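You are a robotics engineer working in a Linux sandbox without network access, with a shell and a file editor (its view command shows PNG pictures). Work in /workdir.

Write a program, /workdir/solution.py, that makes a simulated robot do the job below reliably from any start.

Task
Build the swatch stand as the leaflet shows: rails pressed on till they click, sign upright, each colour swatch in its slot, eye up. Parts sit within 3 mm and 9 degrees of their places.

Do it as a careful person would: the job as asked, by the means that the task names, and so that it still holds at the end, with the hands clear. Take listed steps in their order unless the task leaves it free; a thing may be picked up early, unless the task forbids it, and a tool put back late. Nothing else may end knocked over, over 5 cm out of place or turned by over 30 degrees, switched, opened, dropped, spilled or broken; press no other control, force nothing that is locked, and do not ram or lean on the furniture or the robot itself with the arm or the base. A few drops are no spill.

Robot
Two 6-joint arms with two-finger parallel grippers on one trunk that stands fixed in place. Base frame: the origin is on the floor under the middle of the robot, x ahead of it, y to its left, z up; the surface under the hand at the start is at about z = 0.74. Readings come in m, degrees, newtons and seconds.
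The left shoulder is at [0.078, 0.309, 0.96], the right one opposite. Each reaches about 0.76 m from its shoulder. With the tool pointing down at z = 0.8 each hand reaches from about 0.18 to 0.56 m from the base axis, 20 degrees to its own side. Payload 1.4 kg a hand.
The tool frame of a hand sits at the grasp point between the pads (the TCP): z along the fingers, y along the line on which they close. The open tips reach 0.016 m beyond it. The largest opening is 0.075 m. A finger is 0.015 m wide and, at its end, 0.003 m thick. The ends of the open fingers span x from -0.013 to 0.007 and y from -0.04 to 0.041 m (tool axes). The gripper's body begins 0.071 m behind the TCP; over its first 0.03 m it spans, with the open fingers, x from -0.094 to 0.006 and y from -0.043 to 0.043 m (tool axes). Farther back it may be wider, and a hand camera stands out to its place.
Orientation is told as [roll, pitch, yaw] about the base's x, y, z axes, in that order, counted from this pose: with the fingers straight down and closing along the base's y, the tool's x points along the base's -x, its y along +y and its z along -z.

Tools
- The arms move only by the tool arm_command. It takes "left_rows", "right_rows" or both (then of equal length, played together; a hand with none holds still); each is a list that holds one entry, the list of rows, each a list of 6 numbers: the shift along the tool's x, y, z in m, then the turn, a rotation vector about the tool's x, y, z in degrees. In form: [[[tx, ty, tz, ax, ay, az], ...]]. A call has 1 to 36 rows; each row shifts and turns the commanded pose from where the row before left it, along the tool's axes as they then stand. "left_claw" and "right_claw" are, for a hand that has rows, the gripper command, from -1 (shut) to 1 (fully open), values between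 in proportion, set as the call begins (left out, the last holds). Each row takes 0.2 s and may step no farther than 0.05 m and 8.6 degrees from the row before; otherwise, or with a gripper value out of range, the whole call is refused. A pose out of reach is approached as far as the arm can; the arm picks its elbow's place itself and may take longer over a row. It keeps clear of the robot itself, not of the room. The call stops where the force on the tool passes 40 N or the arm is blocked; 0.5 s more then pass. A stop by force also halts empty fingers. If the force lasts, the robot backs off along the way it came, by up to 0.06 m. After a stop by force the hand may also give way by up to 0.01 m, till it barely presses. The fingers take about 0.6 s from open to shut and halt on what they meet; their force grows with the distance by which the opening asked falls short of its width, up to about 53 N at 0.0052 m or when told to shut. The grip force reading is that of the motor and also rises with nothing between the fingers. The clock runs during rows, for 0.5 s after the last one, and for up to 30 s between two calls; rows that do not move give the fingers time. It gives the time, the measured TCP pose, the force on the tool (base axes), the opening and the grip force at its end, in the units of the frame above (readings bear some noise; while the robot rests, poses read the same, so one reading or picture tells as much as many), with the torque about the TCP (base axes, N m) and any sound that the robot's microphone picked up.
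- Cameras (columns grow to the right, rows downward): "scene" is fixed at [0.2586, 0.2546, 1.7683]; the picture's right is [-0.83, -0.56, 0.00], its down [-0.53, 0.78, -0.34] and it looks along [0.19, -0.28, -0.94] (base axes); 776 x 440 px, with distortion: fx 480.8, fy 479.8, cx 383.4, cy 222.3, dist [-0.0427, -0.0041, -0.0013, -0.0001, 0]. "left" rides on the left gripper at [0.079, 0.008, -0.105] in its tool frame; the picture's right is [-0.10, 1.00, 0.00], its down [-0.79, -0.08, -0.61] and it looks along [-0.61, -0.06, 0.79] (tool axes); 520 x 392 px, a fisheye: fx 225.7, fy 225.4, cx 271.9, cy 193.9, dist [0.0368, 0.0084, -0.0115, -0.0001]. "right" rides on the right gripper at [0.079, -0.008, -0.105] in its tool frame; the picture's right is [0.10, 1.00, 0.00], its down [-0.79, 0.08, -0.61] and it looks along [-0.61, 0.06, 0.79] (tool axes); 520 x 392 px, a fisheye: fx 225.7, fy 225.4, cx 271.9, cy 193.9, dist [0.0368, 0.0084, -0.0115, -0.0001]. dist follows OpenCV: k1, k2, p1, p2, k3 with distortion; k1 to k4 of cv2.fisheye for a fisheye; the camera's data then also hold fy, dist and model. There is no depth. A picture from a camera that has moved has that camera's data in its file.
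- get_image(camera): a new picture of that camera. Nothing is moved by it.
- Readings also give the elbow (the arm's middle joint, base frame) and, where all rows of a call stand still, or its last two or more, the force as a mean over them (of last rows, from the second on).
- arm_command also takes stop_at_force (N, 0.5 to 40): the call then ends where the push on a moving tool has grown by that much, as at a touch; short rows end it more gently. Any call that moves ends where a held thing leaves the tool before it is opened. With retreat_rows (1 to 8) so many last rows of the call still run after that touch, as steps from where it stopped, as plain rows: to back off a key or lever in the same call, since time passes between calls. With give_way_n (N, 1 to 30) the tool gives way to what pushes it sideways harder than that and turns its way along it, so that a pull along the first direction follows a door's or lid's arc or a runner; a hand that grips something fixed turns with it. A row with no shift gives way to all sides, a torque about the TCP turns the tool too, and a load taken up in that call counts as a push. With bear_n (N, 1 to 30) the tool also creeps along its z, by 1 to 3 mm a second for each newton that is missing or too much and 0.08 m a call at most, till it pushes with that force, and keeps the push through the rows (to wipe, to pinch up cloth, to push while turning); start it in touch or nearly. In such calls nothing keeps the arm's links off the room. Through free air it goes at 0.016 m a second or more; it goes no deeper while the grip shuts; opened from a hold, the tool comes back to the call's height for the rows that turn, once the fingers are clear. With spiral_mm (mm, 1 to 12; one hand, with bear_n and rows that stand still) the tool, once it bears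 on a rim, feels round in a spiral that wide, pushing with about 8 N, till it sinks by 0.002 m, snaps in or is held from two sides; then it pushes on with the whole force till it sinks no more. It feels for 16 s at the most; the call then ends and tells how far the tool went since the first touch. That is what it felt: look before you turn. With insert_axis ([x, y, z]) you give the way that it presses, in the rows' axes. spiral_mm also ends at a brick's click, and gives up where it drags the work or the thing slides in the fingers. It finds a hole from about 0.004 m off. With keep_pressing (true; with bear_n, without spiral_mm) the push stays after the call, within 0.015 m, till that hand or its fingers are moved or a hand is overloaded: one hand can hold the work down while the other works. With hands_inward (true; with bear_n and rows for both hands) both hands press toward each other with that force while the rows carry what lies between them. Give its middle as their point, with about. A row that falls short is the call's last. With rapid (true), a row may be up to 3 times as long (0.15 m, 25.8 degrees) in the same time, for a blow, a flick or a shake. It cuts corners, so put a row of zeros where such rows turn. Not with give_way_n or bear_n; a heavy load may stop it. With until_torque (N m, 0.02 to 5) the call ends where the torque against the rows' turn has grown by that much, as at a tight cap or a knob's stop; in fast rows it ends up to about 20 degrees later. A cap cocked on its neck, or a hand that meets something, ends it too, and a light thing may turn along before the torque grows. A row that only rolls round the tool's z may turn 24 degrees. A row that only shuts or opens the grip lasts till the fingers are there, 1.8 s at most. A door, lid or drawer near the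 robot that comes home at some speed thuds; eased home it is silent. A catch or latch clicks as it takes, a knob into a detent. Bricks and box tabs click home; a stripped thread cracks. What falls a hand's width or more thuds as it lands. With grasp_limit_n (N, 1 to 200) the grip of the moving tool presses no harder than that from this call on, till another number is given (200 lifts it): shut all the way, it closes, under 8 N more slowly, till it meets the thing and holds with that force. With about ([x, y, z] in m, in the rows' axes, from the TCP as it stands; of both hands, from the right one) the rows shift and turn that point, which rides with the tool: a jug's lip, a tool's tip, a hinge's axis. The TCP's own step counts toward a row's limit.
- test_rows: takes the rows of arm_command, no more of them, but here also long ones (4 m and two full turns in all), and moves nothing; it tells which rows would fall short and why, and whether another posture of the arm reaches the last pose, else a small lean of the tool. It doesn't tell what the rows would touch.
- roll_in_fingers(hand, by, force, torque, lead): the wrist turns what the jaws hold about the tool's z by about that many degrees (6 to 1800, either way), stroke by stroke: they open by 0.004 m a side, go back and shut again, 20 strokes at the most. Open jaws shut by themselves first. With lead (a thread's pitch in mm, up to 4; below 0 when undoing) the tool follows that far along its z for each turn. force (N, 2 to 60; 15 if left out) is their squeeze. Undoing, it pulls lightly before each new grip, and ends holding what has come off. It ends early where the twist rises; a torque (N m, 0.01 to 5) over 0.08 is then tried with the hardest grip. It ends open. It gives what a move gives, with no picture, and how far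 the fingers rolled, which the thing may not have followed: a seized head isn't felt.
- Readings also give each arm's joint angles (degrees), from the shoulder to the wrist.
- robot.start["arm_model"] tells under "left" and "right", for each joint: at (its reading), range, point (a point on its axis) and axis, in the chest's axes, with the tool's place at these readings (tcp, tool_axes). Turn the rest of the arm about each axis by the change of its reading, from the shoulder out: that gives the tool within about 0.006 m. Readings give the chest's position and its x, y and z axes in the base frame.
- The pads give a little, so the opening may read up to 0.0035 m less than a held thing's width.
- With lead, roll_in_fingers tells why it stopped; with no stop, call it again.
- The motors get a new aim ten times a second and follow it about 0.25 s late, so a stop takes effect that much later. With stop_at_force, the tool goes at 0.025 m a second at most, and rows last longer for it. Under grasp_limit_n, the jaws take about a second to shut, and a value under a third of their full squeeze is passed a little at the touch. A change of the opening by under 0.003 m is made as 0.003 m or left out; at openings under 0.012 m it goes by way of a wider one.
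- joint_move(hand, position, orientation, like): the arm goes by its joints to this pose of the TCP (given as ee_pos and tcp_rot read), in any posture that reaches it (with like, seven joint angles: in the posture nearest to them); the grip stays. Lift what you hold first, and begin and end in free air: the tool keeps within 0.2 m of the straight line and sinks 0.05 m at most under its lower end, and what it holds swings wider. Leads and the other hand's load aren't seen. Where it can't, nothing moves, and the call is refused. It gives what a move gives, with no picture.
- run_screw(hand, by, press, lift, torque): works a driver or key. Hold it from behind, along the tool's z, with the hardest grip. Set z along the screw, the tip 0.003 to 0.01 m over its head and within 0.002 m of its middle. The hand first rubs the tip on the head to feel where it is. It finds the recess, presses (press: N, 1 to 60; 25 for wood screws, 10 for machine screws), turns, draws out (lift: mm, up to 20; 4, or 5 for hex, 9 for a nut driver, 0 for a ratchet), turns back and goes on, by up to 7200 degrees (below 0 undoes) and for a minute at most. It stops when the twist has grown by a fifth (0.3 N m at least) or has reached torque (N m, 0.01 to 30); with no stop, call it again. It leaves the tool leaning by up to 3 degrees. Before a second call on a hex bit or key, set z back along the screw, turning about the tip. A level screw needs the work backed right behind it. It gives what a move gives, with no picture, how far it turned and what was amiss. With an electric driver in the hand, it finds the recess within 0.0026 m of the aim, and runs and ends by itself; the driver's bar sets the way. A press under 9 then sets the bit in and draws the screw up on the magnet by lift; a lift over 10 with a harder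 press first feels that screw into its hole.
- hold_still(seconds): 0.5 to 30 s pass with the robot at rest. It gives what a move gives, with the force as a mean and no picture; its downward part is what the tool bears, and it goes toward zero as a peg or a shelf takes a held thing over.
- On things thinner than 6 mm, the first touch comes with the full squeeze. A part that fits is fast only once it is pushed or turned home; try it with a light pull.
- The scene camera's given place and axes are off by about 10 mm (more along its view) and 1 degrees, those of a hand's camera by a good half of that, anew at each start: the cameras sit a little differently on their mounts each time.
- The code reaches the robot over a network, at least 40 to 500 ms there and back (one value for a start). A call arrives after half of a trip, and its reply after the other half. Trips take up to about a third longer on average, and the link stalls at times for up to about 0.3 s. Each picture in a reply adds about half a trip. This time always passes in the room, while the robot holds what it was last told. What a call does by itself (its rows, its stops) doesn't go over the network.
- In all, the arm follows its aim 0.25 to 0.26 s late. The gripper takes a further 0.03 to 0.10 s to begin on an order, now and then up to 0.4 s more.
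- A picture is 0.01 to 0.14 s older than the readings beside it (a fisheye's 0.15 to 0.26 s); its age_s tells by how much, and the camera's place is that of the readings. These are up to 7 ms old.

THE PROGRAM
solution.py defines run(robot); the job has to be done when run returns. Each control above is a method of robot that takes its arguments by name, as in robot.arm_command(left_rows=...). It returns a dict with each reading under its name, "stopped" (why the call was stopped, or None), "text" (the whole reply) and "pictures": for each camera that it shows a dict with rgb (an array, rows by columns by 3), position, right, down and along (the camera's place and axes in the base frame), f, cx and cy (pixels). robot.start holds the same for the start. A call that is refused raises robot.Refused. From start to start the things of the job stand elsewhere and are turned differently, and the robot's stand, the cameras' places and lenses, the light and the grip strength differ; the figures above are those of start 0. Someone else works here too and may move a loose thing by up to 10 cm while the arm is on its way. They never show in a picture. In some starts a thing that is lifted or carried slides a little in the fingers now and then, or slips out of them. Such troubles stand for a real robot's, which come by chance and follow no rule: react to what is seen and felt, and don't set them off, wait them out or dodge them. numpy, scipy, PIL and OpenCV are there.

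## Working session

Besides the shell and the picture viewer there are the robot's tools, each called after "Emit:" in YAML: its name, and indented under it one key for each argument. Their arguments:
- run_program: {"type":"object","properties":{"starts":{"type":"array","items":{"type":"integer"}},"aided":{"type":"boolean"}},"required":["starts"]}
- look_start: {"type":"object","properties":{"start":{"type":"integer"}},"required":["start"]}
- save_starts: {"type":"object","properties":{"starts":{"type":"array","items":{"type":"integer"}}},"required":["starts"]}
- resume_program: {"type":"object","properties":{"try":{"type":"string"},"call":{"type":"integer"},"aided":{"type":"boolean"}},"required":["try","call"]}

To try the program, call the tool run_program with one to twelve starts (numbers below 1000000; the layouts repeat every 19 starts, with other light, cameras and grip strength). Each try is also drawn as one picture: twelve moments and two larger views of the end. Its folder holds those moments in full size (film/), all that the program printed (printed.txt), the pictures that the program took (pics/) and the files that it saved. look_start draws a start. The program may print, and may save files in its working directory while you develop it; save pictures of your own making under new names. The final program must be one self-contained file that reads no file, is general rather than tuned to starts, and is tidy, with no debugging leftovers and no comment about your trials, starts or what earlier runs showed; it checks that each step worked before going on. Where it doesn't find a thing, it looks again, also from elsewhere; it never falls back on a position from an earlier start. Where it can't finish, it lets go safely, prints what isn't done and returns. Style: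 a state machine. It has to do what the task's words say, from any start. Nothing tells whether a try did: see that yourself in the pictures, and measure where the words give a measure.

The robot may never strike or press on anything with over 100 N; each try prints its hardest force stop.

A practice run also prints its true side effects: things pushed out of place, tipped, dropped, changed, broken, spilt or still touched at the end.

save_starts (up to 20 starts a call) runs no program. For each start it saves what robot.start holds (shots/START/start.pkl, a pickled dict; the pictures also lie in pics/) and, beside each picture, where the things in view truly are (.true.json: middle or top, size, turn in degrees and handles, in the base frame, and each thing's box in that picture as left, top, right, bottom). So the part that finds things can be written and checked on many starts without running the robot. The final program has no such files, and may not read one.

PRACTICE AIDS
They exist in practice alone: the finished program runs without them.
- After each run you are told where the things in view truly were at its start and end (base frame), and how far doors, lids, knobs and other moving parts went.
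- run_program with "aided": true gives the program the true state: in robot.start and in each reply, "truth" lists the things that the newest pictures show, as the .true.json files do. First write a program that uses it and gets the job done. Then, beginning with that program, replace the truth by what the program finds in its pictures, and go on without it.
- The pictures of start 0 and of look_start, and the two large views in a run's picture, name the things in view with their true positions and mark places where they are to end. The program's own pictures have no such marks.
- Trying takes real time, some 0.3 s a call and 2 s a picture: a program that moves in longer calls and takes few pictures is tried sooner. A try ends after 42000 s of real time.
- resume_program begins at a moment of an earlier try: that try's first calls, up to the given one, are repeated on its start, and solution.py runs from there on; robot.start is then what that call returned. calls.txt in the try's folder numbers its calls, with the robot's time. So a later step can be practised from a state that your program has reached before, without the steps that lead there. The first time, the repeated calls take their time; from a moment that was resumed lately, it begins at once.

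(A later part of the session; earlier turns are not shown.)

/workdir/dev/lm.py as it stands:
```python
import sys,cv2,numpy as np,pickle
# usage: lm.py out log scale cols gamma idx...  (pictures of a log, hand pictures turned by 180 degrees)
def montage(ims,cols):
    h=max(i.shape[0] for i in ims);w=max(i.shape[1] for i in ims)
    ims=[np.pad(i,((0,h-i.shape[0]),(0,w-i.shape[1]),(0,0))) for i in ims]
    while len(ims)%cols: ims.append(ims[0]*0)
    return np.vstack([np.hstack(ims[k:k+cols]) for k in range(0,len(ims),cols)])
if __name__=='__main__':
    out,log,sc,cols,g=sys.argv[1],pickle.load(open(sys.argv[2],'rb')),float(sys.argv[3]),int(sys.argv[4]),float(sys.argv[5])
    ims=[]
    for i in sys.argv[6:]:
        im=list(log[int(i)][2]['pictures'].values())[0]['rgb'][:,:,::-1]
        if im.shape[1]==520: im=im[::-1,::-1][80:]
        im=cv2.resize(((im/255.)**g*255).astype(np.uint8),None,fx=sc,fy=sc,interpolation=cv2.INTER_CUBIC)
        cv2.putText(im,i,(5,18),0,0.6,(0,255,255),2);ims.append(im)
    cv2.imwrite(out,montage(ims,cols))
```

```bash
cd /workdir; sed -n 420,790p src/a_base.py; cat dev/sm.py
```

```text
    body.box((-15, -2, 3.2), (15, 2, 46.8), "grey")
    body.box((-11.8, -2, 0), (11.8, 2, 50), "grey", "tb")
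    return body


def make_sign(belief):
    body = Body(belief, "sign")
    body.kind, body.height, body.width, body.depth = "sign", 128, 4, RIDGE_DEPTH
    body.box((-85, -2, 0), (85, 2, 128), "sign")
    return body


def make_leaflet(belief):
    body = Body(belief, "leaflet")
    body.box((150, -215, 0), (330, 215, 300), "sign", "")
    return body


# ---------------------------------------------------------------- vision

OPPONENT = np.array([[1 / 3, 1 / 3, 1 / 3], [1.5, -1.5, 0], [0.9, 0.9, -1.8]], np.float32)
EDGE_NOISE = 0.35
FINGER_OUTER = np.array([[7.2, 2.6, 13.6], [7.15, 5.35, -1], [7.25, 7.64, -14.2], [7.3, 15.9, -34], [7.3, 23.4, -52]])
FINGER_INNER = np.array([[-37.55, 1.58, -24], [-23.5, 0.5, -9], [-12.4, 0.05, 4], [-1.4, 0.17, 15]])
FINGER_TIP = np.array([[7.6, 0.9, 12.2], [7.4, 1.7, 12.85]])
FINGER_ROOT = np.array([[7.3, 27, -60], [7.3, 0, -60], [7.3, 0, 14], [-70, 4, -58]])


def camera_pose(picture):
    U, _, V = np.linalg.svd(np.array([picture["right"], picture["down"], picture["along"]]).T)
    return pose(1000 * np.array(picture["position"]), U @ V)


def sample(image, pixels):
    flat = pixels.reshape(-1, 2).astype(np.float32)
    grid = np.pad(flat, ((0, -len(flat) % 1024), (0, 0))).reshape(-1, 1024, 2)
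    values = cv2.remap(image, grid, None, cv2.INTER_LINEAR, borderMode=cv2.BORDER_REPLICATE)
    return values.reshape(-1, 3)[:len(flat)].reshape(*pixels.shape[:-1], 3)


def cast(bodies, eye, rays):
    """Range, colour and steepness (0 for a top face, 1 for a side) of what unit rays from the eye meet first."""
    reach = np.where(rays[:, 2] < -1e-3, (TABLE_Z - eye[2]) / np.minimum(rays[:, 2], -1e-3), 9e3)
    colour, steep = np.tile(np.array(COLOURS["table"], float), (len(rays), 1)), np.zeros(len(rays))
    for body in bodies:
        T = body.T
        start, way = (eye - T[:3, 3]) @ T[:3, :3], rays @ T[:3, :3]
        way[np.abs(way) < 1e-9] = 1e-9
        a, b = (body.low.min(0) - start) / way, (body.high.max(0) - start) / way
        leave = np.maximum(a, b).min(1)
        near = np.nonzero((np.minimum(a, b).max(1) < np.minimum(leave, reach)) & (leave > 0))[0]
        if not len(near):
            continue
        a, b = (body.low - start) / way[near, None], (body.high - start) / way[near, None]
        walls = np.minimum(a, b)
        enter = walls.max(2)
        enter[(enter > np.maximum(a, b).min(2)) | (enter < 0)] = np.inf
        hit = np.nonzero(enter.min(1) < reach[near])[0]
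        box, near = enter[hit].argmin(1), near[hit]
        axis, reach[near] = walls[hit, box].argmax(1), enter[hit, box]
        colour[near], steep[near] = body.colour[box], np.minimum(1 + np.sign(way[near, axis]) * T[2, axis], 1.2)
        off = (start + way[near] * reach[near, None])[:, None] - body.holes[:, :3]
        ray, hole = np.nonzero((np.abs(off[..., :2]) < body.holes[:, 3:] + CHAMFER).all(2) & (np.abs(off[..., 2]) < 1e-3))
        mouth = near[ray]
        deeper = CHAMFER / np.abs(way[mouth, 2])
        reach[mouth] += deeper
        colour[mouth[(np.abs(off[ray, hole, :2] + way[mouth, :2] * deeper[:, None]) < body.holes[hole, 3:]).all(1)]] *= 0.42
    return reach, colour, steep


def shaded(colour, steep, side_light=SIDE_LIGHT):
    return colour * (1 + (side_light - 1) * steep[:, None])


class View:
    """A picture from a hand's fisheye camera, in brightness and two colour differences."""

    def __init__(self, arm, picture, scene):
        self.arm, self.camera = arm, arm.camera
        self.rgb = picture["rgb"].astype(np.float32)
        self.focal = np.array([picture["f"], picture["fy"]])
        self.centre = np.array([picture["cx"], picture["cy"]])
        self.lens = np.r_[picture["dist"][3::-1], 1]
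        self.clear = self.clear_of_gripper()
        self.gain = self.balance(scene)
        self.levels = {0: self.rgb * self.gain @ OPPONENT.T}

    def balance(self, scene):
        """The gain for each colour channel that makes the picture as bright as the models."""
        pixels = np.mgrid[80:450:10, 20:230:10].reshape(2, -1).T
        reach, *surface = cast(scene, self.camera.T[:3, 3], self.rays(pixels))
        expected, actual = shaded(*surface), sample(self.rgb, pixels) + 1
        ratio = (expected / actual)[self.sees(pixels) & (reach < 450) & (expected.min(1) > 90) & (actual.min(1) > 60)]
        if len(ratio) < 30:
            return self.arm.gain
        self.arm.gain = np.median(ratio, 0).astype(np.float32)
        return self.arm.gain

    def blurred(self, sigma):
        if sigma not in self.levels:
            self.levels[sigma] = cv2.GaussianBlur(self.levels[0], (0, 0), sigma)
        return self.levels[sigma]

    def project(self, points, T=None):
        T = self.camera.T if T is None else T
        local = (points - T[:3, 3]) @ T[:3, :3]
        radius = np.hypot(local[..., 0], local[..., 1]) + 1e-9
        angle = np.minimum(np.arctan2(radius, local[..., 2]), 1.5)
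        return local[..., :2] * (angle * np.polyval(self.lens, angle ** 2) / radius)[..., None] * self.focal + self.centre

    def rays(self, pixels):
        plane = (pixels - self.centre) / self.focal
        angle = radius = np.linalg.norm(plane, axis=-1) + 1e-12
        for _ in range(4):
            angle = radius / np.polyval(self.lens, angle ** 2)
        return np.concatenate([plane * (np.sin(angle) / radius)[..., None], np.cos(angle)[..., None]], -1) @ self.camera.T[:3, :3].T

    def finger(self, points, side):
        """Points of a finger, in the tool's axes, at the present opening."""
        return (points + (0, self.arm.opening / 2, 0)) * (1, side, 1)

    def clear_of_gripper(self):
        height, width = self.rgb.shape[:2]
        clear = np.zeros((height, width), np.uint8)
        cv2.circle(clear, (width // 2, height // 2), 245, 1, -1)
        front = self.project(np.array([[8, y, -56] for y in np.linspace(-75, 75, 9)]), self.camera.mean)
        cv2.fillPoly(clear, [np.vstack([front, (front[-1, 0], height), (front[0, 0], height)]).astype(np.int32)], 0)
        for side in (-1, 1):
            for outline in (np.vstack([FINGER_OUTER, FINGER_ROOT[:3]]), np.vstack([FINGER_ROOT[2:0:-1], FINGER_ROOT[3:], FINGER_INNER])):
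                outline = np.linspace(outline, np.roll(outline, -1, 0), 5, axis=1).reshape(-1, 3)
                pixels = self.project(self.finger(outline, side), self.camera.mean)
                cv2.fillPoly(clear, [pixels.round().astype(np.int32)], 0)
        return cv2.erode(clear, np.ones((7, 7), np.uint8), borderValue=0).astype(bool)

    def hide(self, points):
        """Leaves out the part of the picture that something convex covers."""
        hull = cv2.convexHull(self.project(points).round().astype(np.int32))
        cover = cv2.fillConvexPoly(np.zeros(self.clear.shape, np.uint8), hull, 1)
        self.clear &= ~cv2.dilate(cover, np.ones((5, 5), np.uint8)).astype(bool)

    def sees(self, pixels):
        at = np.clip(pixels + 0.5, 0, np.array(self.clear.shape[::-1]) - 1).astype(int)
        return self.clear[at[..., 1], at[..., 0]]


class Marks:
    """Points on visible edges, each with the steps of colour that are expected across it in different light."""

    def __init__(self, view, points, tangents, owners):
        self.view, self.points, self.owners = view, points, owners
        self.pixels = view.project(points)
        run = view.project(points + tangents) - self.pixels
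        self.length = np.linalg.norm(run, axis=1) + 1e-9
        self.along = run / self.length[:, None]
        self.across = self.along[:, ::-1] * (1, -1)
        self.step = np.zeros((len(points), 1, 3), np.float32)

    def __len__(self):
        return len(self.points)

    def keep(self, which):
        for name in ("points", "owners", "pixels", "length", "along", "across", "step"):
            setattr(self, name, getattr(self, name)[which])
        return self

    @classmethod
    def on_bodies(cls, view, bodies, scene, gap=2.5, lights=SIDE_LIGHTS):
        marks = cls(view, np.vstack([apply(b.T, b.points) for b in bodies]),
                    np.vstack([b.tangents @ b.T[:3, :3].T for b in bodies]),
                    np.concatenate([np.full(len(b.points), k) for k, b in enumerate(bodies)]))
        spaced = np.diff(np.floor(np.cumsum(np.minimum(marks.length / gap, 1)) + 1e-6), prepend=-1) > 0
        marks.keep(spaced & view.sees(marks.pixels) & (marks.length > 0.25))
        eye = view.camera.T[:3, 3]
        ranges = np.linalg.norm(marks.points - eye, axis=1)
        marks.keep(cast(scene, eye, (marks.points - eye) / ranges[:, None])[0] > ranges - 1.2)
        beside = marks.pixels[:, None] + np.array([-1.6, -0.25, 0.25, 1.6])[:, None] * marks.across[:, None]
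        _, *surface = cast(scene, eye, view.rays(beside.reshape(-1, 2)))
        colours = np.stack([shaded(*surface, light) for light in lights], 1).reshape(-1, 4, len(lights), 3)
        steps = np.diff(np.minimum(colours, 255 * view.gain) @ OPPONENT.T, axis=1)
        sizes = np.linalg.norm(steps[:, :, 0], axis=2)
        marks.step = steps[:, 1].astype(np.float32)
        return marks.keep((sizes[:, 1] > 14) & (sizes[:, 0] + sizes[:, 2] < 0.45 * sizes[:, 1]))

    @classmethod
    def on_fingers(cls, view):
        points, tangents = [], []
        for side, line in product((-1, 1), (FINGER_OUTER, FINGER_TIP, FINGER_INNER)):
            line = apply(view.arm.T, view.finger(line, side))
            for a, b in zip(line, line[1:]):
                points += [a + (b - a) * t for t in np.linspace(0.1, 0.9, 8)]
                tangents += [(b - a) * side / 8] * 8
        marks = cls(view, np.array(points), np.array(tangents), np.zeros(len(points), int))
        marks.step[:] = OPPONENT @ np.subtract(COLOURS["table"], COLOURS["finger"])
        return marks

    def match(self, change):
        """Part of a colour change that lies along each mark's step, and how well it fits (0 to 1)."""
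        sizes = np.linalg.norm(self.step, axis=2, keepdims=True) + 1e-6
        along = np.max([np.einsum("...c,...c->...", change, way) for way in (self.step / np.maximum(sizes, 14)).swapaxes(0, 1)], 0)
        strength = np.clip(along / (0.3 * sizes[:, 0, 0] + 8), -0.3, 1)
        return along, strength * along ** 2 / (np.einsum("...c,...c->...", change, change) + 1e-3)

    def agreement(self, pixels, blur=0):
        image, reach = self.view.blurred(blur), self.across * (1 + 0.8 * blur)
        return self.match(sample(image, pixels + reach) - sample(image, pixels - reach))[1]

    def score(self):
        return self.agreement(self.pixels).sum() / (len(self) + 3) if len(self) else 0.0

    def find(self, pixels, radius):
        """Offset across each mark to the best edge within the radius, and that edge's quality."""
        offsets = np.arange(-radius - 1.5, radius + 1.51, 0.5)
        line = pixels + offsets[:, None, None] * self.across
        profile = sum(sample(self.view.levels[0], line + t * self.along) for t in (-1, 0, 1)) / 3
        strength, quality = self.match(profile[4:] - profile[:-4])
        peak = (strength[1:-1] >= strength[:-2]) & (strength[1:-1] > strength[2:])
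        rank = np.maximum(quality[1:-1], 0) * peak * np.exp(-0.5 * (offsets[3:-3, None] / radius) ** 2)
        best, each = rank.argmax(0) + 1, np.arange(len(self))
        before, at, after = (strength[best + k, each] for k in (-1, 0, 1))
        fine = np.clip(0.25 * (before - after) / np.minimum(before - 2 * at + after, -1e-6), -0.5, 0.5)
        return offsets[2:-2][best] + fine, quality[best, each] * (rank.max(0) > 0)

    def flow(self, twists):
        """Image motion of each mark (n, 2, m) for m twists of its owner relative to the camera."""
        rate = np.stack([self.view.project(self.points + 0.01 * e) - self.pixels for e in np.eye(3)], -1) / 0.01
        twists = twists[self.owners]
        return rate @ (twists[:, :3] + np.cross(twists[:, 3:], self.points[:, :, None], axis=1))

    def solve(self, flow, step, spent, radii):
        """Robust least squares for a step in units of the prior, of which some is spent already."""
        slope = np.einsum("nc,ncm->nm", self.across, flow)
        for radius in radii:
            offset, quality = self.find(self.pixels + flow @ step, radius)
            wanted, noise = slope @ step + offset, max(radius / 4, EDGE_NOISE)
            for scale in (2 * noise, noise, noise):
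                weight = quality / (1 + ((wanted - slope @ step) / scale) ** 2)
                weight *= min(1, 25 / (weight.sum() + 1e-9)) / EDGE_NOISE ** 2
                information = slope.T @ (slope * weight[:, None]) + np.eye(len(step))
                step = np.linalg.solve(information, slope.T @ (weight * wanted) - spent)
        return step, information


def fit(view, frames, make_marks, need, close=False):
    """Updates the belief from the edges of some frames in a view, without a search if they are known
    to be close. Returns the agreement (0 to 1); below the needed one nothing is changed."""
    belief = view.camera.belief
    saved = belief.save()
    G = np.vstack([frame.twists() - view.camera.twists() for frame in frames])
    variance, axes = np.linalg.eigh(G @ belief.cov @ G.T)
    used = variance > 1e-10
    basis = belief.cov @ G.T @ axes[:, used] / np.sqrt(variance[used])
    twists = (G @ basis).reshape(len(frames), 6, -1)
    spent = np.zeros(used.sum())
    for radii in ((6, 4, 3, 2), (3, 2, 1.5), (1.5, 1.5))[2 * close:]:
        marks = make_marks()
        if len(marks) < 8:
            belief.restore(saved)
            return 0.0
        flow = marks.flow(twists)
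        step = np.zeros(len(spent)) if close or spent.any() else search(marks, flow, radii)
        step, information = marks.solve(flow, step, spent, radii[-3:])
        belief.shift(basis @ step)
        spent = spent + step
    score = make_marks().score()
    if score < need:
        belief.restore(saved)
    else:
        belief.cov -= basis @ (np.eye(len(spent)) - np.linalg.inv(information)) @ basis.T
    return score


def search(marks, flow, radii):
    """The best starting step among random draws from the prior."""
    none = np.zeros(flow.shape[2])
    blur = np.sqrt(np.mean(np.sum(flow ** 2, (1, 2))))
    if blur < 1.2:
        return none
    random = np.random.default_rng(0)
    few = random.permutation(len(marks))[:200]
    some = Marks.__new__(Marks)
    some.__dict__.update(marks.__dict__)
    some.keep(few)
    draws = np.vstack([none, 1.2 * random.normal(size=(int(min(2500, 60 * blur ** 2)), len(none)))])
    scores = some.agreement(some.pixels + (flow[few] @ draws.T).transpose(2, 0, 1), 2).mean(1)
    steps = [some.solve(flow[few], draws[k], none, radii)[0] for k in np.argsort(-scores)[:8]]
    return max(steps, key=lambda step: marks.agreement(marks.pixels + flow @ step).mean() - 0.002 * step @ step)


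def scan(view, body, scene, poses, shifts, blur, bonus):
    """Tries a body at each pose with each shift and returns the placings, best first."""
    tried = []
    for T in poses:
        body.mean = T
        marks = Marks.on_bodies(view, [body], scene, gap=5, lights=[SIDE_LIGHT])
        if len(marks) < 8:
            continue
        marks.keep(np.unique(np.linspace(0, len(marks) - 1, 70).astype(int)))
        pixels = view.project(marks.points + shifts[:, None])
        seen = view.sees(pixels)
        scores = 2 * (marks.agreement(pixels, blur) * seen).sum(1) / (seen.sum(1) + len(marks)) + bonus(view, T, shifts)
        tried += [(scores[k], shifted(T, shifts[k])) for k in np.argsort(-scores)[:12]]
    return [T for _, T in sorted(tried, key=lambda item: -item[0])[:150]]


def distinct(poses, count):
    kept = []
    for T in poses:
        if len(kept) < count and not any(np.all(np.less(distance(T, other), (8, 6))) for other in kept):
            kept.append(T)
    return kept


def hunt(views, body, scene, poses, shifts, sigma, need, blur=2, tries=8, bonus=lambda view, T, shifts: 0.0):
    """Searches views for a body that rests on something level and puts it at its best placing."""
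    belief, scene = body.belief, [other for other in scene if other is not body] + [body]
    start = belief.save()
    body.parent = None
    guesses = [T for view in views for T in distinct(scan(view, body, scene, poses, shifts, blur, bonus), tries)]
    best, result = need, None
    for T in distinct(guesses, len(guesses)):
        body.put(None, T, sigma)
        for view in views:
            fit(view, [body], lambda: Marks.on_bodies(view, [body], scene), 0.1)
        marks = [Marks.on_bodies(view, [body], scene) for view in views]
        score = sum(each.score() * len(each) for each in marks) / (sum(map(len, marks)) + 10)
        score += np.sum(bonus(views[0], body.T, np.zeros((1, 3))))
        if score > best:
            best, result = score, belief.save()
        belief.restore(start)
    if not result:
        belief.restore(start)
        return 0.0
    belief.restore((start[0], result[1]))
    body.put(None, body.T, sigma * (6, 6, 1, 1, 1, 3))
    for view in views:
        fit(view, [body], lambda: Marks.on_bodies(view, [body], scene), 0.1, close=True)
    return best


def swatch_contrast(view, T, shifts):
    """How far the places for swatches in a tray stand out from the gaps beside them (0 to 0.5)."""
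    spots = apply(T, [[(x, y + side, 36) for side in (0, -33, 33)] for x, y in TRAY_PLACES])
    colours = sample(view.blurred(2), view.project(spots + shifts[:, None, None]))
    contrast = np.linalg.norm(colours[:, :, 1:] - colours[:, :, :1], axis=3).min(2)
    return 0.5 * np.minimum(contrast / 70, 1).mean(1)


def face_colour(view, swatch):
    spots = apply(swatch.T, [(x, 0, z) for x in range(-9, 10, 3) for z in range(26, 45, 3)])
    return np.median(sample(view.rgb, view.project(spots)), 0) * view.gain


def name_colours(colours, names):
    """Gives each measured colour a different one of the names."""
    def features(rgb):
        return np.log(np.asarray(rgb, float) + 15) @ OPPONENT.T
    lit = [COLOURS[name] * SIDE_LIGHT * 1.05 for name in names]
    cost = np.linalg.norm(features(colours)[:, None] - features(lit), axis=2)
    return [names[k] for k in linear_sum_assignment(cost ** 2)[1]]


def grid(half_x, half_y, step_x, step_y, rotation=np.eye(3)):
    xs, ys = (step * np.arange(-(half // step), half // step + 1) for half, step in ((half_x, step_x), (half_y, step_y)))
    return np.array([(x, y, 0) for x in xs for y in ys]) @ rotation.T
"""sm.py run [v]: one line per part"""
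import sys,glob,re
for d in sorted(glob.glob(f'/workdir/runs/{sys.argv[1]}*')):
    L=open(d+'/say.txt').read().split('\n');print('**',d.split('/')[-1]);line='';n=0;cur=None
    for l in L:
        if l.startswith('=='): n=l.split()[1];st=l.split()[2]
        if '# grasp' in l:
            w=l.split();line+=f"\n {n} {w[2][:4]}{'R' if w[3]=='rail' else ''} {[x for x in w if x in('left','right')][0][0]}"
        elif '# off' in l: line+='.'
        elif '# in ' in l: line+=' in'+''.join(f' {x}' for x in re.findall(r'-?[\d.]+',l)[:3])
        elif '# felt' in l: line+=' f'+re.findall(r'-?[\d.]+',l)[4]
        elif '# left' in l: line+=' |'+' '.join(re.findall(r'-?[\d.]+',l))
        elif 'heard' in l: line+=' <'+re.search(r"heard: ([^']*)",l)[1]+'>'
        elif 'TROUBLE' in l: line+=f' !{n} {st}: '+l.split('TROUBLE ')[1]+'!'
        elif 'stopped' in l: line+=' STOP@'+l.split()[0]
        elif 'Error' in l or l.startswith('end'): line+='\n'+l
    print(line)
```

Emit:
run_program:
  starts: [0,3,4,17]

```text
start 0: the program ran to its end; ended at 920 s after 485 calls; force stops 0; side effects: none; picture: runs/019_start0/film.png
truly, at the start (base frame, m): swatch stand plinth middle [0.468, 0.013, 0.753], turned -165.0 degrees; colour swatch middle [0.435, -0.375, 0.769], turned -90.0 degrees; colour swatch middle [0.504, 0.371, 0.769], turned -93.0 degrees; colour swatch middle [0.496, 0.232, 0.769], turned -93.0 degrees; colour swatch middle [0.495, -0.235, 0.769], turned -90.0 degrees; colour swatch middle [0.435, -0.235, 0.769], turned -90.0 degrees; colour swatch middle [0.5, 0.302, 0.769], turned -93.0 degrees; colour swatch middle [0.44, 0.305, 0.769], turned -93.0 degrees; colour swatch middle [0.444, 0.375, 0.769], turned -93.0 degrees;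 colour swatch middle [0.495, -0.305, 0.769], turned -90.0 degrees; colour swatch middle [0.437, 0.235, 0.769], turned -93.0 degrees; colour swatch middle [0.435, -0.305, 0.769], turned -90.0 degrees; colour swatch middle [0.495, -0.375, 0.769], turned -90.0 degrees; header sign middle [0.62, -0.305, 0.808], turned -90.0 degrees; low rail middle [0.56, 0.298, 0.752], turned -93.0 degrees; middle rail middle [0.555, -0.305, 0.76], turned -90.0 degrees
truly, at the end (base frame, m): swatch stand plinth middle [0.375, -0.001, 0.753], turned -179.0 degrees; colour swatch middle [0.435, 0.062, 0.784], turned 180.0 degrees; colour swatch middle [0.395, 0.062, 0.784], turned 180.0 degrees; colour swatch middle [0.496, 0.232, 0.769], turned -93.0 degrees; colour swatch middle [0.495, -0.235, 0.769], turned -90.0 degrees; colour swatch middle [0.435, 0.014, 0.8], turned -179.0 degrees; colour swatch middle [0.396, 0.013, 0.8], turned -179.0 degrees; colour swatch middle [0.355, 0.011, 0.8], turned -179.0 degrees; colour swatch middle [0.315, 0.013, 0.8], turned -179.0 degrees; colour swatch middle [0.436, -0.034, 0.816], turned -180.0 degrees; colour swatch middle [0.396, -0.034, 0.816], turned -179.0 degrees; colour swatch middle [0.355, -0.035, 0.816], turned -180.0 degrees; colour swatch middle [0.316, -0.035, 0.816], turned -180.0 degrees; header sign middle [0.62, -0.305, 0.808], turned -90.0 degrees; low rail middle [0.375, 0.061, 0.761], turned -179.0 degrees; middle rail middle [0.375, 0.013, 0.769], turned 1.0 degrees

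start 3: the program ran to its end; ended at 336 s after 144 calls; force stops 0; side effects: sw low is still touched; picture: runs/019_start3/film.png
truly, at the start (base frame, m): swatch stand plinth middle [0.523, 0.069, 0.753], turned 37.0 degrees; colour swatch middle [0.435, -0.325, 0.769], turned -90.0 degrees; colour swatch middle [0.495, 0.425, 0.769], turned -90.0 degrees; colour swatch middle [0.495, 0.285, 0.769], turned -90.0 degrees; colour swatch middle [0.495, -0.185, 0.769], turned -90.0 degrees; colour swatch middle [0.435, -0.185, 0.769], turned -90.0 degrees; colour swatch middle [0.495, 0.355, 0.769], turned -90.0 degrees; colour swatch middle [0.435, 0.355, 0.769], turned -90.0 degrees; colour swatch middle [0.435, 0.425, 0.769], turned -90.0 degrees; colour swatch middle [0.495, -0.255, 0.769], turned -90.0 degrees; colour swatch middle [0.435, 0.285, 0.769], turned -90.0 degrees; colour swatch middle [0.435, -0.255, 0.769], turned -90.0 degrees; colour swatch middle [0.495, -0.325, 0.769], turned -90.0 degrees; header sign middle [0.62, -0.255, 0.808], turned -90.0 degrees; low rail middle [0.513, 0.376, 0.752], turned 90.0 degrees; middle rail middle [0.555, -0.255, 0.76], turned -90.0 degrees
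truly, at the end (base frame, m): swatch stand plinth middle [0.323, 0.089, 0.753], turned 178.0 degrees; colour swatch middle [0.435, -0.325, 0.769], turned -90.0 degrees; colour swatch middle [0.495, 0.425, 0.769], turned -90.0 degrees; colour swatch middle [0.494, 0.285, 0.769], turned -90.0 degrees; colour swatch middle [0.495, -0.185, 0.769], turned -90.0 degrees; colour swatch middle [0.435, -0.185, 0.769], turned -90.0 degrees; colour swatch middle [0.494, 0.355, 0.769], turned -90.0 degrees; colour swatch middle [0.434, 0.355, 0.769], turned -90.0 degrees; colour swatch middle [0.435, 0.425, 0.769], turned -90.0 degrees; colour swatch middle [0.495, -0.255, 0.769], turned -90.0 degrees; colour swatch middle [0.434, 0.285, 0.769], turned -90.0 degrees; colour swatch middle [0.435, -0.255, 0.769], turned -90.0 degrees; colour swatch middle [0.495, -0.325, 0.769], turned -90.0 degrees; header sign middle [0.62, -0.255, 0.808], turned -90.0 degrees; low rail middle [0.379, 0.071, 0.761], turned 0.0 degrees; middle rail middle [0.555, -0.255, 0.76], turned -90.0 degrees

start 4: the program ran to its end; ended at 1217 s after 542 calls; force stops 0; side effects: sw red is still touched; picture: runs/019_start4/film.png
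truly, at the start (base frame, m): swatch stand plinth middle [0.569, 0.092, 0.753], turned 69.0 degrees; colour swatch middle [0.485, -0.275, 0.769], turned -90.0 degrees; colour swatch middle [0.562, 0.453, 0.769], turned -90.0 degrees; colour swatch middle [0.563, 0.313, 0.769], turned -90.0 degrees; colour swatch middle [0.545, -0.135, 0.769], turned -90.0 degrees; colour swatch middle [0.485, -0.135, 0.769], turned -90.0 degrees; colour swatch middle [0.563, 0.383, 0.769], turned -90.0 degrees; colour swatch middle [0.503, 0.382, 0.769], turned -90.0 degrees; colour swatch middle [0.502, 0.452, 0.769], turned -90.0 degrees; colour swatch middle [0.545, -0.205, 0.769], turned -90.0 degrees; colour swatch middle [0.503, 0.312, 0.769], turned -90.0 degrees; colour swatch middle [0.485, -0.205, 0.769], turned -90.0 degrees; colour swatch middle [0.545, -0.275, 0.769], turned -90.0 degrees; header sign middle [0.67, -0.205, 0.808], turned -90.0 degrees; low rail middle [0.623, 0.383, 0.752], turned -90.0 degrees; middle rail middle [0.615, -0.215, 0.755], turned 77.0 degrees
truly, at the end (base frame, m): swatch stand plinth middle [0.365, 0.042, 0.753], turned 179.0 degrees; colour swatch middle [0.392, 0.103, 0.784], turned -17.0 degrees; colour swatch middle [0.565, 0.453, 0.769], turned -90.0 degrees; colour swatch middle [0.566, 0.313, 0.769], turned -90.0 degrees; colour swatch middle [0.546, -0.135, 0.769], turned -90.0 degrees; colour swatch middle [0.425, 0.056, 0.8], turned 179.0 degrees; colour swatch middle [0.385, 0.055, 0.8], turned 179.0 degrees; colour swatch middle [0.345, 0.055, 0.8], turned 179.0 degrees; colour swatch middle [0.305, 0.056, 0.8], turned 180.0 degrees; colour swatch middle [0.424, 0.007, 0.816], turned 179.0 degrees; colour swatch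 middle [0.384, 0.007, 0.816], turned 180.0 degrees; colour swatch middle [0.344, 0.008, 0.816], turned 179.0 degrees; colour swatch middle [0.304, 0.009, 0.816], turned 179.0 degrees; header sign middle [0.671, -0.205, 0.808], turned -90.0 degrees; low rail middle [0.366, 0.104, 0.761], turned 179.0 degrees; middle rail middle [0.365, 0.056, 0.769], turned 179.0 degrees

start 17: the program ran to its end; ended at 863 s after 501 calls; force stops 0; side effects: none; picture: runs/019_start17/film.png
truly, at the start (base frame, m): swatch stand plinth middle [0.454, 0.006, 0.753], turned -80.0 degrees; colour swatch middle [0.435, -0.375, 0.769], turned -90.0 degrees; colour swatch middle [0.504, 0.366, 0.769], turned -91.0 degrees; colour swatch middle [0.501, 0.226, 0.769], turned -91.0 degrees; colour swatch middle [0.495, -0.235, 0.769], turned -90.0 degrees; colour swatch middle [0.435, -0.235, 0.769], turned -90.0 degrees; colour swatch middle [0.502, 0.296, 0.769], turned -91.0 degrees; colour swatch middle [0.442, 0.297, 0.769], turned -91.0 degrees; colour swatch middle [0.444, 0.367, 0.769], turned -91.0 degrees; colour swatch middle [0.495, -0.305, 0.769], turned -90.0 degrees; colour swatch middle [0.441, 0.227, 0.769], turned -91.0 degrees; colour swatch middle [0.435, -0.305, 0.769], turned -90.0 degrees; colour swatch middle [0.495, -0.375, 0.769], turned -90.0 degrees; header sign middle [0.62, -0.305, 0.808], turned -90.0 degrees; low rail middle [0.562, 0.295, 0.752], turned -91.0 degrees; middle rail middle [0.524, -0.301, 0.755], turned 92.0 degrees
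truly, at the end (base frame, m): swatch stand plinth middle [0.377, -0.002, 0.753], turned -179.0 degrees; colour swatch middle [0.435, 0.062, 0.784], turned -179.0 degrees; colour swatch middle [0.395, 0.061, 0.784], turned -179.0 degrees; colour swatch middle [0.501, 0.226, 0.769], turned -91.0 degrees; colour swatch middle [0.495, -0.235, 0.769], turned -90.0 degrees; colour swatch middle [0.436, 0.014, 0.8], turned -178.0 degrees; colour swatch middle [0.396, 0.013, 0.8], turned -178.0 degrees; colour swatch middle [0.356, 0.012, 0.8], turned -178.0 degrees; colour swatch middle [0.316, 0.011, 0.8], turned -178.0 degrees; colour swatch middle [0.437, -0.034, 0.816], turned -179.0 degrees; colour swatch middle [0.398, -0.036, 0.816], turned -178.0 degrees; colour swatch middle [0.358, -0.036, 0.816], turned -178.0 degrees; colour swatch middle [0.317, -0.037, 0.816], turned -178.0 degrees; header sign middle [0.62, -0.305, 0.808], turned -90.0 degrees; low rail middle [0.375, 0.06, 0.761], turned -179.0 degrees; middle rail middle [0.376, 0.012, 0.769], turned -178.0 degrees
```

```bash
cd /workdir; python3 dev/sm.py 019
```

```text
** 019_start0

 43 lowR l. in 0.7 1.1 3.1 <snap> |0.75 0.1 -0.1 0. 0. -0. 0.
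 68 middR r. in 0.4 -0.6 1.3 <snap> |0.83 0. 0. 0.1 -0.1 -0. 0.1
 95 highR l. in 0.3 0.1 2.3 <snap> |0.78 0. 0.1 0. -0. -0. -0.
 125 whit r. in -0.2 -0.1 0. |0.58 -0.2 -0.2 -0.1 -0.5 0.2 1.1
 152 grey l. in -0.6 1. 2. |0.56 -0.3 -0.2 -0.4 -0.3 0. 0.4
 178 brow r. in -0.2 -1.4 2.4 |0.49 0.3 0.1 -0.9 -1.3 -0.2 0.2
 205 blac r. in 0. -0.7 0.6 |0.4 -0. 0.1 -0.7 0.7 -0.2 -1.1
 232 gree r. in -1.6 -2.6 8.9 f-0.4 |0.62 0.1 0.1 -1.9 -0.3 -0.3 -0.8
 262 teal l. in -0.6 0.1 0.7 |0.6 -0.2 -0. -1.6 1.1 -0.8 -0.3
 287 blue l. in -1. -0.3 2.1 |0.59 -0.4 0.1 -1.5 -6.4 -0.8 -1.3
 313 purp l. in -1.3 -0.4 7.8 f0.9 |0.57 -0.4 -0.1 -2.1 -1.3 -0.5 -0.2
 343 red r. in -0.6 -0.7 1.1 |0.65 -0.2 -0. -2.6 -0.8 -0.9 -0.6 !369 check: the red swatch is not in its place!
 372 red l. in -2.1 1.1 8.7 f0.4 |0.68 -0.2 0. -4.1 1.2 -0.5 -1.8 !399 check: the red swatch is not in its place!
 402 red l. in -0.1 -0.2 0.5 |0.62 -0.3 -0. -4.3 1. -0.1 -2.1 !425 check: the red swatch is not in its place!
 428 red l. in -0.5 -0.3 4.8 |0.6 -0.4 -0. -1.8 -0.4 -0.4 -1.3
 457 oran l. in -2.3 1.6 9.1 f0.8 |0.54 -0.6 0.1 -3. 2.5 -1. -3.1 !483 check: the orange swatch is not in its place!
end 485 t 919.2 cpu 77.71 plinth [379.8  -5.  740.4] 179.63
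** 019_start17

 43 lowR l. in -0.1 1.2 2.4 <snap> |0.84 0. -0.1 0.1 0.1 -0. 0.
 71 middR r. in -0.3 0.6 2.3 <snap> |0.88 0.1 0.1 0.1 -0.1 -0. 0.
 115 highR l. in -0.1 1.4 2.3 <snap> |0.83 0.1 0.2 0.2 -0. -0. 0.
 143 whit r. in -1.2 -0.5 3.4 |0.58 -0.8 -0. 8.9 4.6 -4.2 0.5 !167 check: the white swatch is not in its place!
 170 whit l. in 0.4 0.6 1.1 |0.64 0.2 0.1 -0.6 -0.3 -0.5 0.5
 197 grey l. in 0.6 1. 1. |0.65 0.2 0.1 0.4 0.1 -0.1 0.4
 222 brow r. in -0.5 -0.2 7.3 f-0. |0.55 -0. -0. -1.5 -0.3 -0.3 0.3
 249 blac r. in -0.7 -0.9 7.3 f0.2 !277 check: the arm was stopped on its way!
 279 blac l. in -0.5 1.4 8. f0.7 |0.81 0.1 -0. -1. -0.1 0. 0.6
 309 gree r. in -0.1 -0.1 -0.4 |0.7 0. -0. -1.4 -1.1 -0.2 0.7
 335 teal l. in -1.5 -0.1 8.5 f0.5 |0.63 -0.2 0.1 -1.2 -1.4 -0.9 -1.1
 363 blue l. in -1.2 0.8 8.7 f0.8 |0.65 -0.4 0. -1.5 -1.5 -0.9 -1.1
 391 purp l. in -0. 0.4 0.6 |0.61 -0.3 -0. -0.5 -0.4 -0.7 -0.4
 420 red r. in -0.7 -2.2 7.7 f-1.1 |0.67 -0.3 -0.2 -1.2 -0. -0.1 -0.4
 448 oran l. in -0.6 -0.3 0.9 |0.59 -0.3 0. -3.7 1.8 0.1 -2.8 !471 check: the orange swatch is not in its place!
 474 oran l. in 0.4 -0.1 2.1 |0.62 -0.1 0.1 -3.9 1.7 -0.2 -2.8 !499 check: the orange swatch is not in its place!
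end 501 t 863.1 cpu 71.93 plinth [371.7   0.7 740.9] -177.97
** 019_start3

 70 lowR l
 82 lowR l. in -1.2 -1.4 2.1 !102 press: the low rail does not click!. in -1.6 1.4 2.7 !116 press: the low rail does not click!. in -0.8 0.1 2.2 !129 press: the low rail does not click!. in -1.1 0.7 2.5 !142 press: the low rail does not click!
end 144 t 335.7 cpu 81.49 plinth [374.4  -1.2 740. ] -179.84
** 019_start4

 85 lowR l. in 1.1 -0.7 0.8 <snap> |0.93 0.1 -0.1 0. 0.3 0. -0.
 115 middR r. in 0.5 -0.1 1. <snap> |0.92 0.1 0.1 0.1 0.2 -0. 0.
 159 highR l. in 0.6 0. 1.7 <snap> |0.91 0.1 0. 0.1 0.1 0. -0.
 188 whit r. in -0.3 -0.5 4.8 |0.81 0.2 0.1 -0.4 0.4 0.2 0.2
 232 grey l. in -1.4 -1. 7.8 f0.9 |0.67 0.2 0. -1.3 -0.7 -0.2 0.6
 259 brow r. in -1.7 0.4 8.5 f0.5 |0.67 0.2 0.1 -1.1 -0.9 -0. -0.
 292 blac r. in 0.9 -1.4 1.7 |0.6 0.2 0.2 -0.5 0.8 -0.5 -0.2
 321 gree r. in -0.5 -0.9 0.1 |0.83 0. 0. -1.1 2.8 -0.2 -0.5
 349 teal l. in -2.4 0.1 8.2 f-0.3 |0.67 0.2 0.1 -0.6 -0.4 -0.1 -0.7
 380 blue l. in 0.4 -0.3 0.6 |0.7 0.1 0.1 -0.7 -0.5 -0.2 0.2
 407 purp l. in -0.7 0.9 7.1 f0.4 |0.67 -0.2 -0. -0.7 -0.8 -0.5 0.1
 433 red r. in -2.2 -1.9 7.4 f-1.5 |0.48 -0. -0.4 -3.9 4.6 0.4 -0.2 !467 check: the red swatch is not in its place!
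 470 red l. in -6.1 1.7 10.2 f8.7 f9.1 f8.7 f9.1 f8.8 f8.7 f8.8 f8.6 f8.9 !490 feel: the red swatch does not go in!. in -7.3 2.1 10.8 f9.7 f9.4 f9.5 f9.8 f9.6 f9.3 f9.6 f9.6 f9.9 !512 feel: the red swatch does not go in!. in -6.5 2.9 10.4 f9.2 f9. f8.9 f8.8 f8.9 f8.9 f9.1 f8.9 f8.8 !533 feel: the red swatch does not go in!
end 542 t 1217.2 cpu 71.79 plinth [363.2  41.5 740.4] 179.21
```

View /workdir/runs/019_start0/film.png

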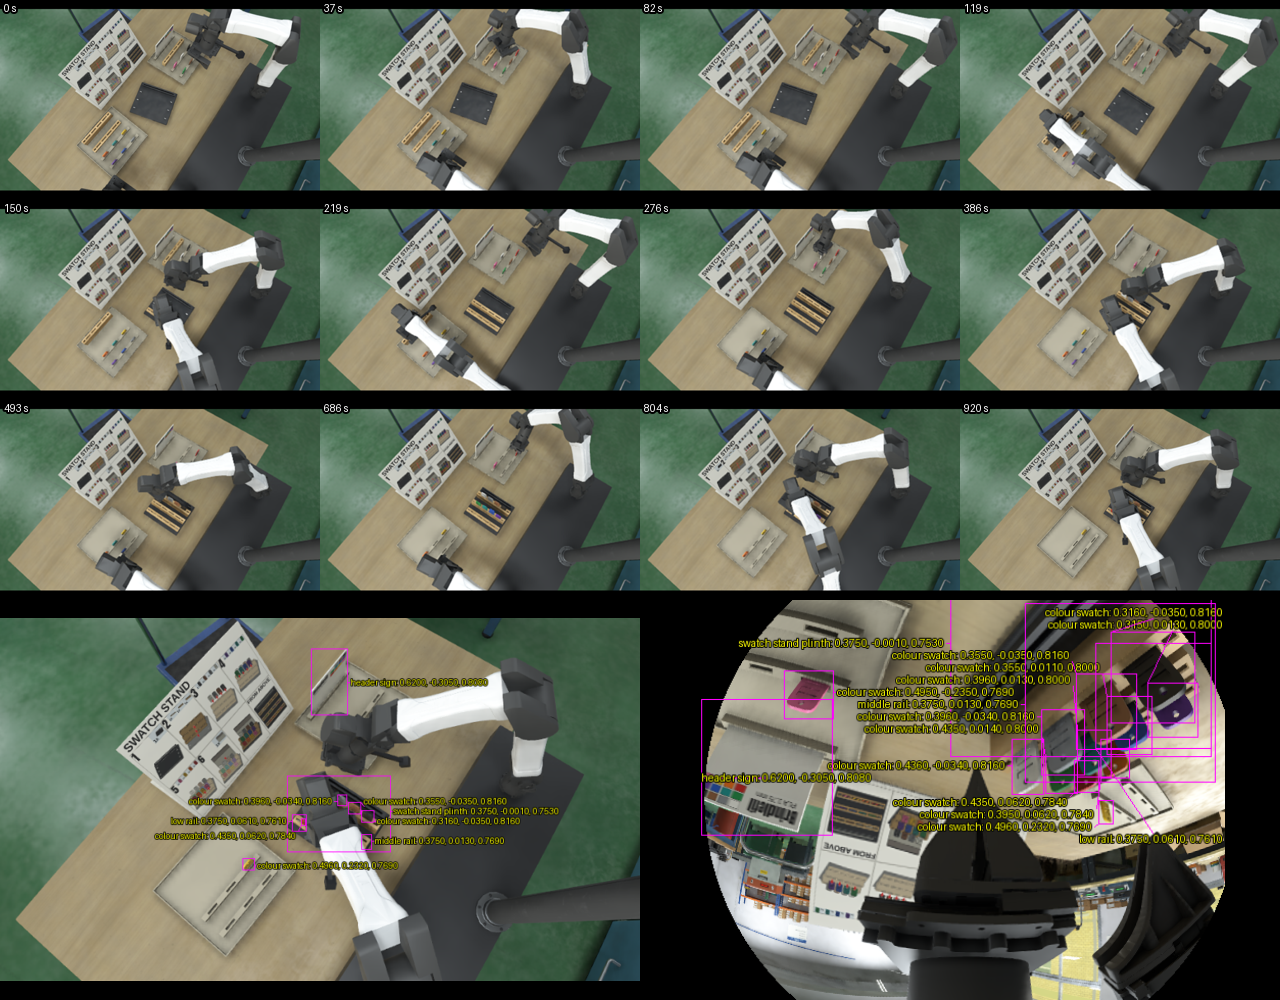

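```bash
cd /workdir; awk '/^== 343 /,/^== 372 /' runs/019_start0/say.txt | cut -c1-200; cat dev/pv.py
```

```text
== 343 pick t 666.0 cpu 55.14
  # grasp red swatch 1.7 right 20 [  0.  14. 180.  20.   0.   8.]
   344 l to [330. 340. 930.] err [-4.1 -0.6 -0.1] [-0.3 -0.1  0.2] F [ 0.  0. -1.] op 18.0
   345 r to [ 435.6 -383.1  853.8] err [-1.4 -0.6 -1.2] [-0.4  0.6 -0.1] F [-2.  0. -0.] op 20.0
   see 346 tray+ 0.75 OK 735 d [-1.4 -0.8 -0.4] [-0.   0.2 -0.1]
   see 346 red swatch 0.8 OK 30 d [-0.  -0.1 -0.1] [ 0.  -0.   0.3]
   347 r to [ 435.3 -383.1  818.8] err [-0.9  0.4  1. ] [ 0.1 -0.   0.1] F [-0.  0.  0.] op 20.0
   see 348 tray+ 0.81 OK 662 d [-0.2 -1.1  0. ] [-0.   0.  -0.1]
   see 348 red swatch 0.73 OK 38 d [ 0. -0. -0.] [-0.  -0.1  0.1]
   349 r to [ 435.  -383.1  793.8] err [ 0.6 -0.8  1.4] [ 0.  -0.1 -0.1] F [-1.  1.  0.] op 20.0
   see 350 tray+ 0.83 OK 616 d [-0.5 -0.3 -0. ] [ 0.1  0.1 -0.1]
   see 350 red swatch 0.62 OK 44 d [ 0. -0.  0.] [-0.   0.   0.1]
   351 r to [ 434.9 -383.1  793.8] err [1.4 0.6 0.5] [ 0.1 -0.2  0.1] F [-0. -0.  1.] op 20.0
   352 r to [ 434.9 -383.1  793.8] err [-1.  -0.7  0.2] [-0.   0.3 -0.1] F [-0. -0.  1.] op 20.0
   353 r play  [ 434.  -384.1  793.9] F [0.0, -1.0, 0.7] op 3.1  
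   354 r to [ 434.  -384.1  811.9] err [-2.3 -0.4 -2.7] [ 0.   0.5 -0.1] F [-0.  1. -2.] op 3.3
   355 r to [ 434.  -384.1  858.9] err [ 0.2 -1.2 -2.5] [ 0.   0.4 -0.3] F [-1. -0. -0.] op 3.1
== 355 carry t 689.6 cpu 55.74
   357 r to [436.7  55.2 875. ] err [-1.3  1.4 -0.3] [-0.1 -0.1  0.2] F [3. 3. 0.] op 3.1
   358 l to [463.5 212.9 867.6] err [-1.1 -2.5 -1.4] [-0.1 -0.3  0.1] F [-2.  1.  0.] op 0.0
   see 359 tray+ 0.75 OK 664 d [-0.4  1.  -0.4] [0.1 0.  0.1]
   see 359 red swatch 0.86 OK 39 d [-0.2 -1.3 -1.3] [-0.1  0.  -0.3]
   see 360 plinth+ 0.72 OK 871 d [ 0.1 -0.7  0. ] [ 0.   0.  -0.3]
   see 360 plinth+ 0.72 OK 874 d [ 0.1 -0.7  0. ] [ 0.   0.  -0.3]
   see 360 plinth+ 0.72 OK 870 d [ 0.1 -0.7 -0. ] [ 0.1  0.1 -0.3]
   see 360 red swatch 0.86 OK 39 d [0.4 0.2 0.3] [0.6 0.1 0.9]
   361 r to [436.   55.3 835.2] err [0.7 1.4 4.3] [ 0.4 -0.2  0.3] F [0. 1. 1.] op 3.1
   see 362 tray+ 0.76 OK 664 d [-0.1  0.1 -0. ] [0. 0. 0.]
   see 362 red swatch 0.72 OK 35 d [-0.2 -1.4 -0.6] [-0.2  0.1 -0.1]
   see 363 plinth+ 0.73 OK 975 d [ 0.2 -0.6 -0.3] [-0.   0.1 -0.1]
   see 363 red swatch 0.83 OK 39 d [ 0.2 -0.1 -0. ] [-0.2 -0.1  0.2]
== 363 insert t 707.5 cpu 56.94
   364 r to [436.3  55.1 824.3] err [0.1 0.1 0.1] [0.  0.  0.1] F [-1.  1.  1.] op 3.1
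   see 365 plinth+ 0.74 OK 945 d [0.4 0.9 0.1] [ 0.2 -0.   0. ]
   see 365 red swatch 0.82 OK 37 d [0.1 0.1 0.2] [ 0.1  0.  -0. ]
  # off [ 0.3  0.6 14.   0.  -0.1  0. ]
   366 r to [436.2  55.4 810.1] err [0.5 0.4 1.1] [ 0.3 -0.1  0. ] F [1. 0. 2.] op 3.1
  # in [-0.6 -0.7  1.1 -0.3  0.1  0. ]
== 366 feel t 712.8 cpu 57.14
== 366 release t 712.8 cpu 57.15
   367 r to [436.8  55.8 810.1] err [ 0.3  0.2 -0.5] [ 0.1 -0.1 -0.1] F [-0.  1.  1.] op 3.1
  # let go [-1.  -1.  -0.5 -0.4  0.2 -0.1]
   368 r play  [436.8  56.1 809.5] F [2.3, 2.2, 0.1] op 18.0  
   369 r to [436.8  56.1 854.5] err [-0.7 -1.2 -2.5] [ 0.1  0.  -0.2] F [-0. -1. -1.] op 18.0
== 369 check t 717.7 cpu 57.16
   370 r to [402.7  46.6 893.9] err [ 0.7 -0.8  0.3] [-0.2  0.1  0. ] F [-1. -3. -1.] op 18.0
   see 371 plinth+ 0.68 OK 1139 d [-0.7  1.6 -0.1] [0.2 0.1 0.3]
   see 371 plinth+ 0.68 OK 1137 d [-0.6  1.6 -0.1] [0.1 0.  0.4]
   see 371 plinth+ 0.68 OK 1134 d [-0.6  1.5 -0.1] [ 0.1 -0.   0.4]
   see 371 red swatch 0.65 OK 35 d [ 0.2  0.  -2.7] [ 0.8  1.  -0.6]
  # left 0.65 [-0.2 -0.  -2.6 -0.8 -0.9 -0.6]
  # TROUBLE the red swatch is not in its place
== 371 recover t 721.6 cpu 57.83
   372 r to [372.6  13.9 944.3] err [-1.8  0.  -0.9] [-0.1 -0.1  0.2] F [ 1.  1. -0.] op 18.0
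== 372 pick t 724.4 cpu 57.84
"""pv.py run scale cols idx... : logged pictures with fit marks, turned by 180 degrees -> v/a.png ; idx may be n, n:x0,y0,x1,y1 ; -n = no marks"""
import sys,pickle,cv2,numpy as np,glob,os
from lm import montage
def recs(p):
    out=[]
    if os.path.exists(p):
      with open(p,'rb') as f:
        while 1:
            try: out.append(pickle.load(f))
            except EOFError: break
    return out
def folder(r): return sorted(glob.glob(f'/workdir/runs/{r}'))[-1]
def pics(d):
    return {n:{c:{**p,'rgb':p['rgb']} for c,p in r['pictures'].items()} for n,_,_,r in recs(d+'/calls.pk') if 'pictures' in r}
if __name__=='__main__':
    sc,cols=float(sys.argv[2]),int(sys.argv[3]);ims=[];crop=(40,20,480,280);d=None
    for a in [sys.argv[1]]+sys.argv[4:]:
        if 'start' in a: d=folder(a);P=pics(d);M=recs(d+'/marks.pk');continue
        if ',' in a: crop=tuple(map(int,a.split(',')));continue
        n=abs(int(a));p=list(P[n].values())[0];im=cv2.imdecode(p['rgb'],1)[:,:,::-1]
        im=cv2.resize(((im/255.)**.85*255).astype(np.uint8),None,fx=sc,fy=sc,interpolation=cv2.INTER_CUBIC);t=str(n)
        for k,tag,q,px,ag in M:
            if k==n and a[0]!='-':
                t+=f' {tag[:8]} {q:.2f}'
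                for u,g in zip(px,ag): cv2.circle(im,tuple(((u+.5)*sc*16-8).astype(int)),int(6+3*sc),(0,255,0) if g>.4 else (0,0,255),-1,cv2.LINE_AA,4)
        x0,y0,x1,y1=[int(c*sc) for c in crop];im=np.ascontiguousarray(im[y0:y1,x0:x1][::-1,::-1]);cv2.putText(im,t,(5,16),0,.5,(0,255,255),1);ims.append(im)
    cv2.imwrite('/workdir/v/a.png',montage(ims,cols))
```

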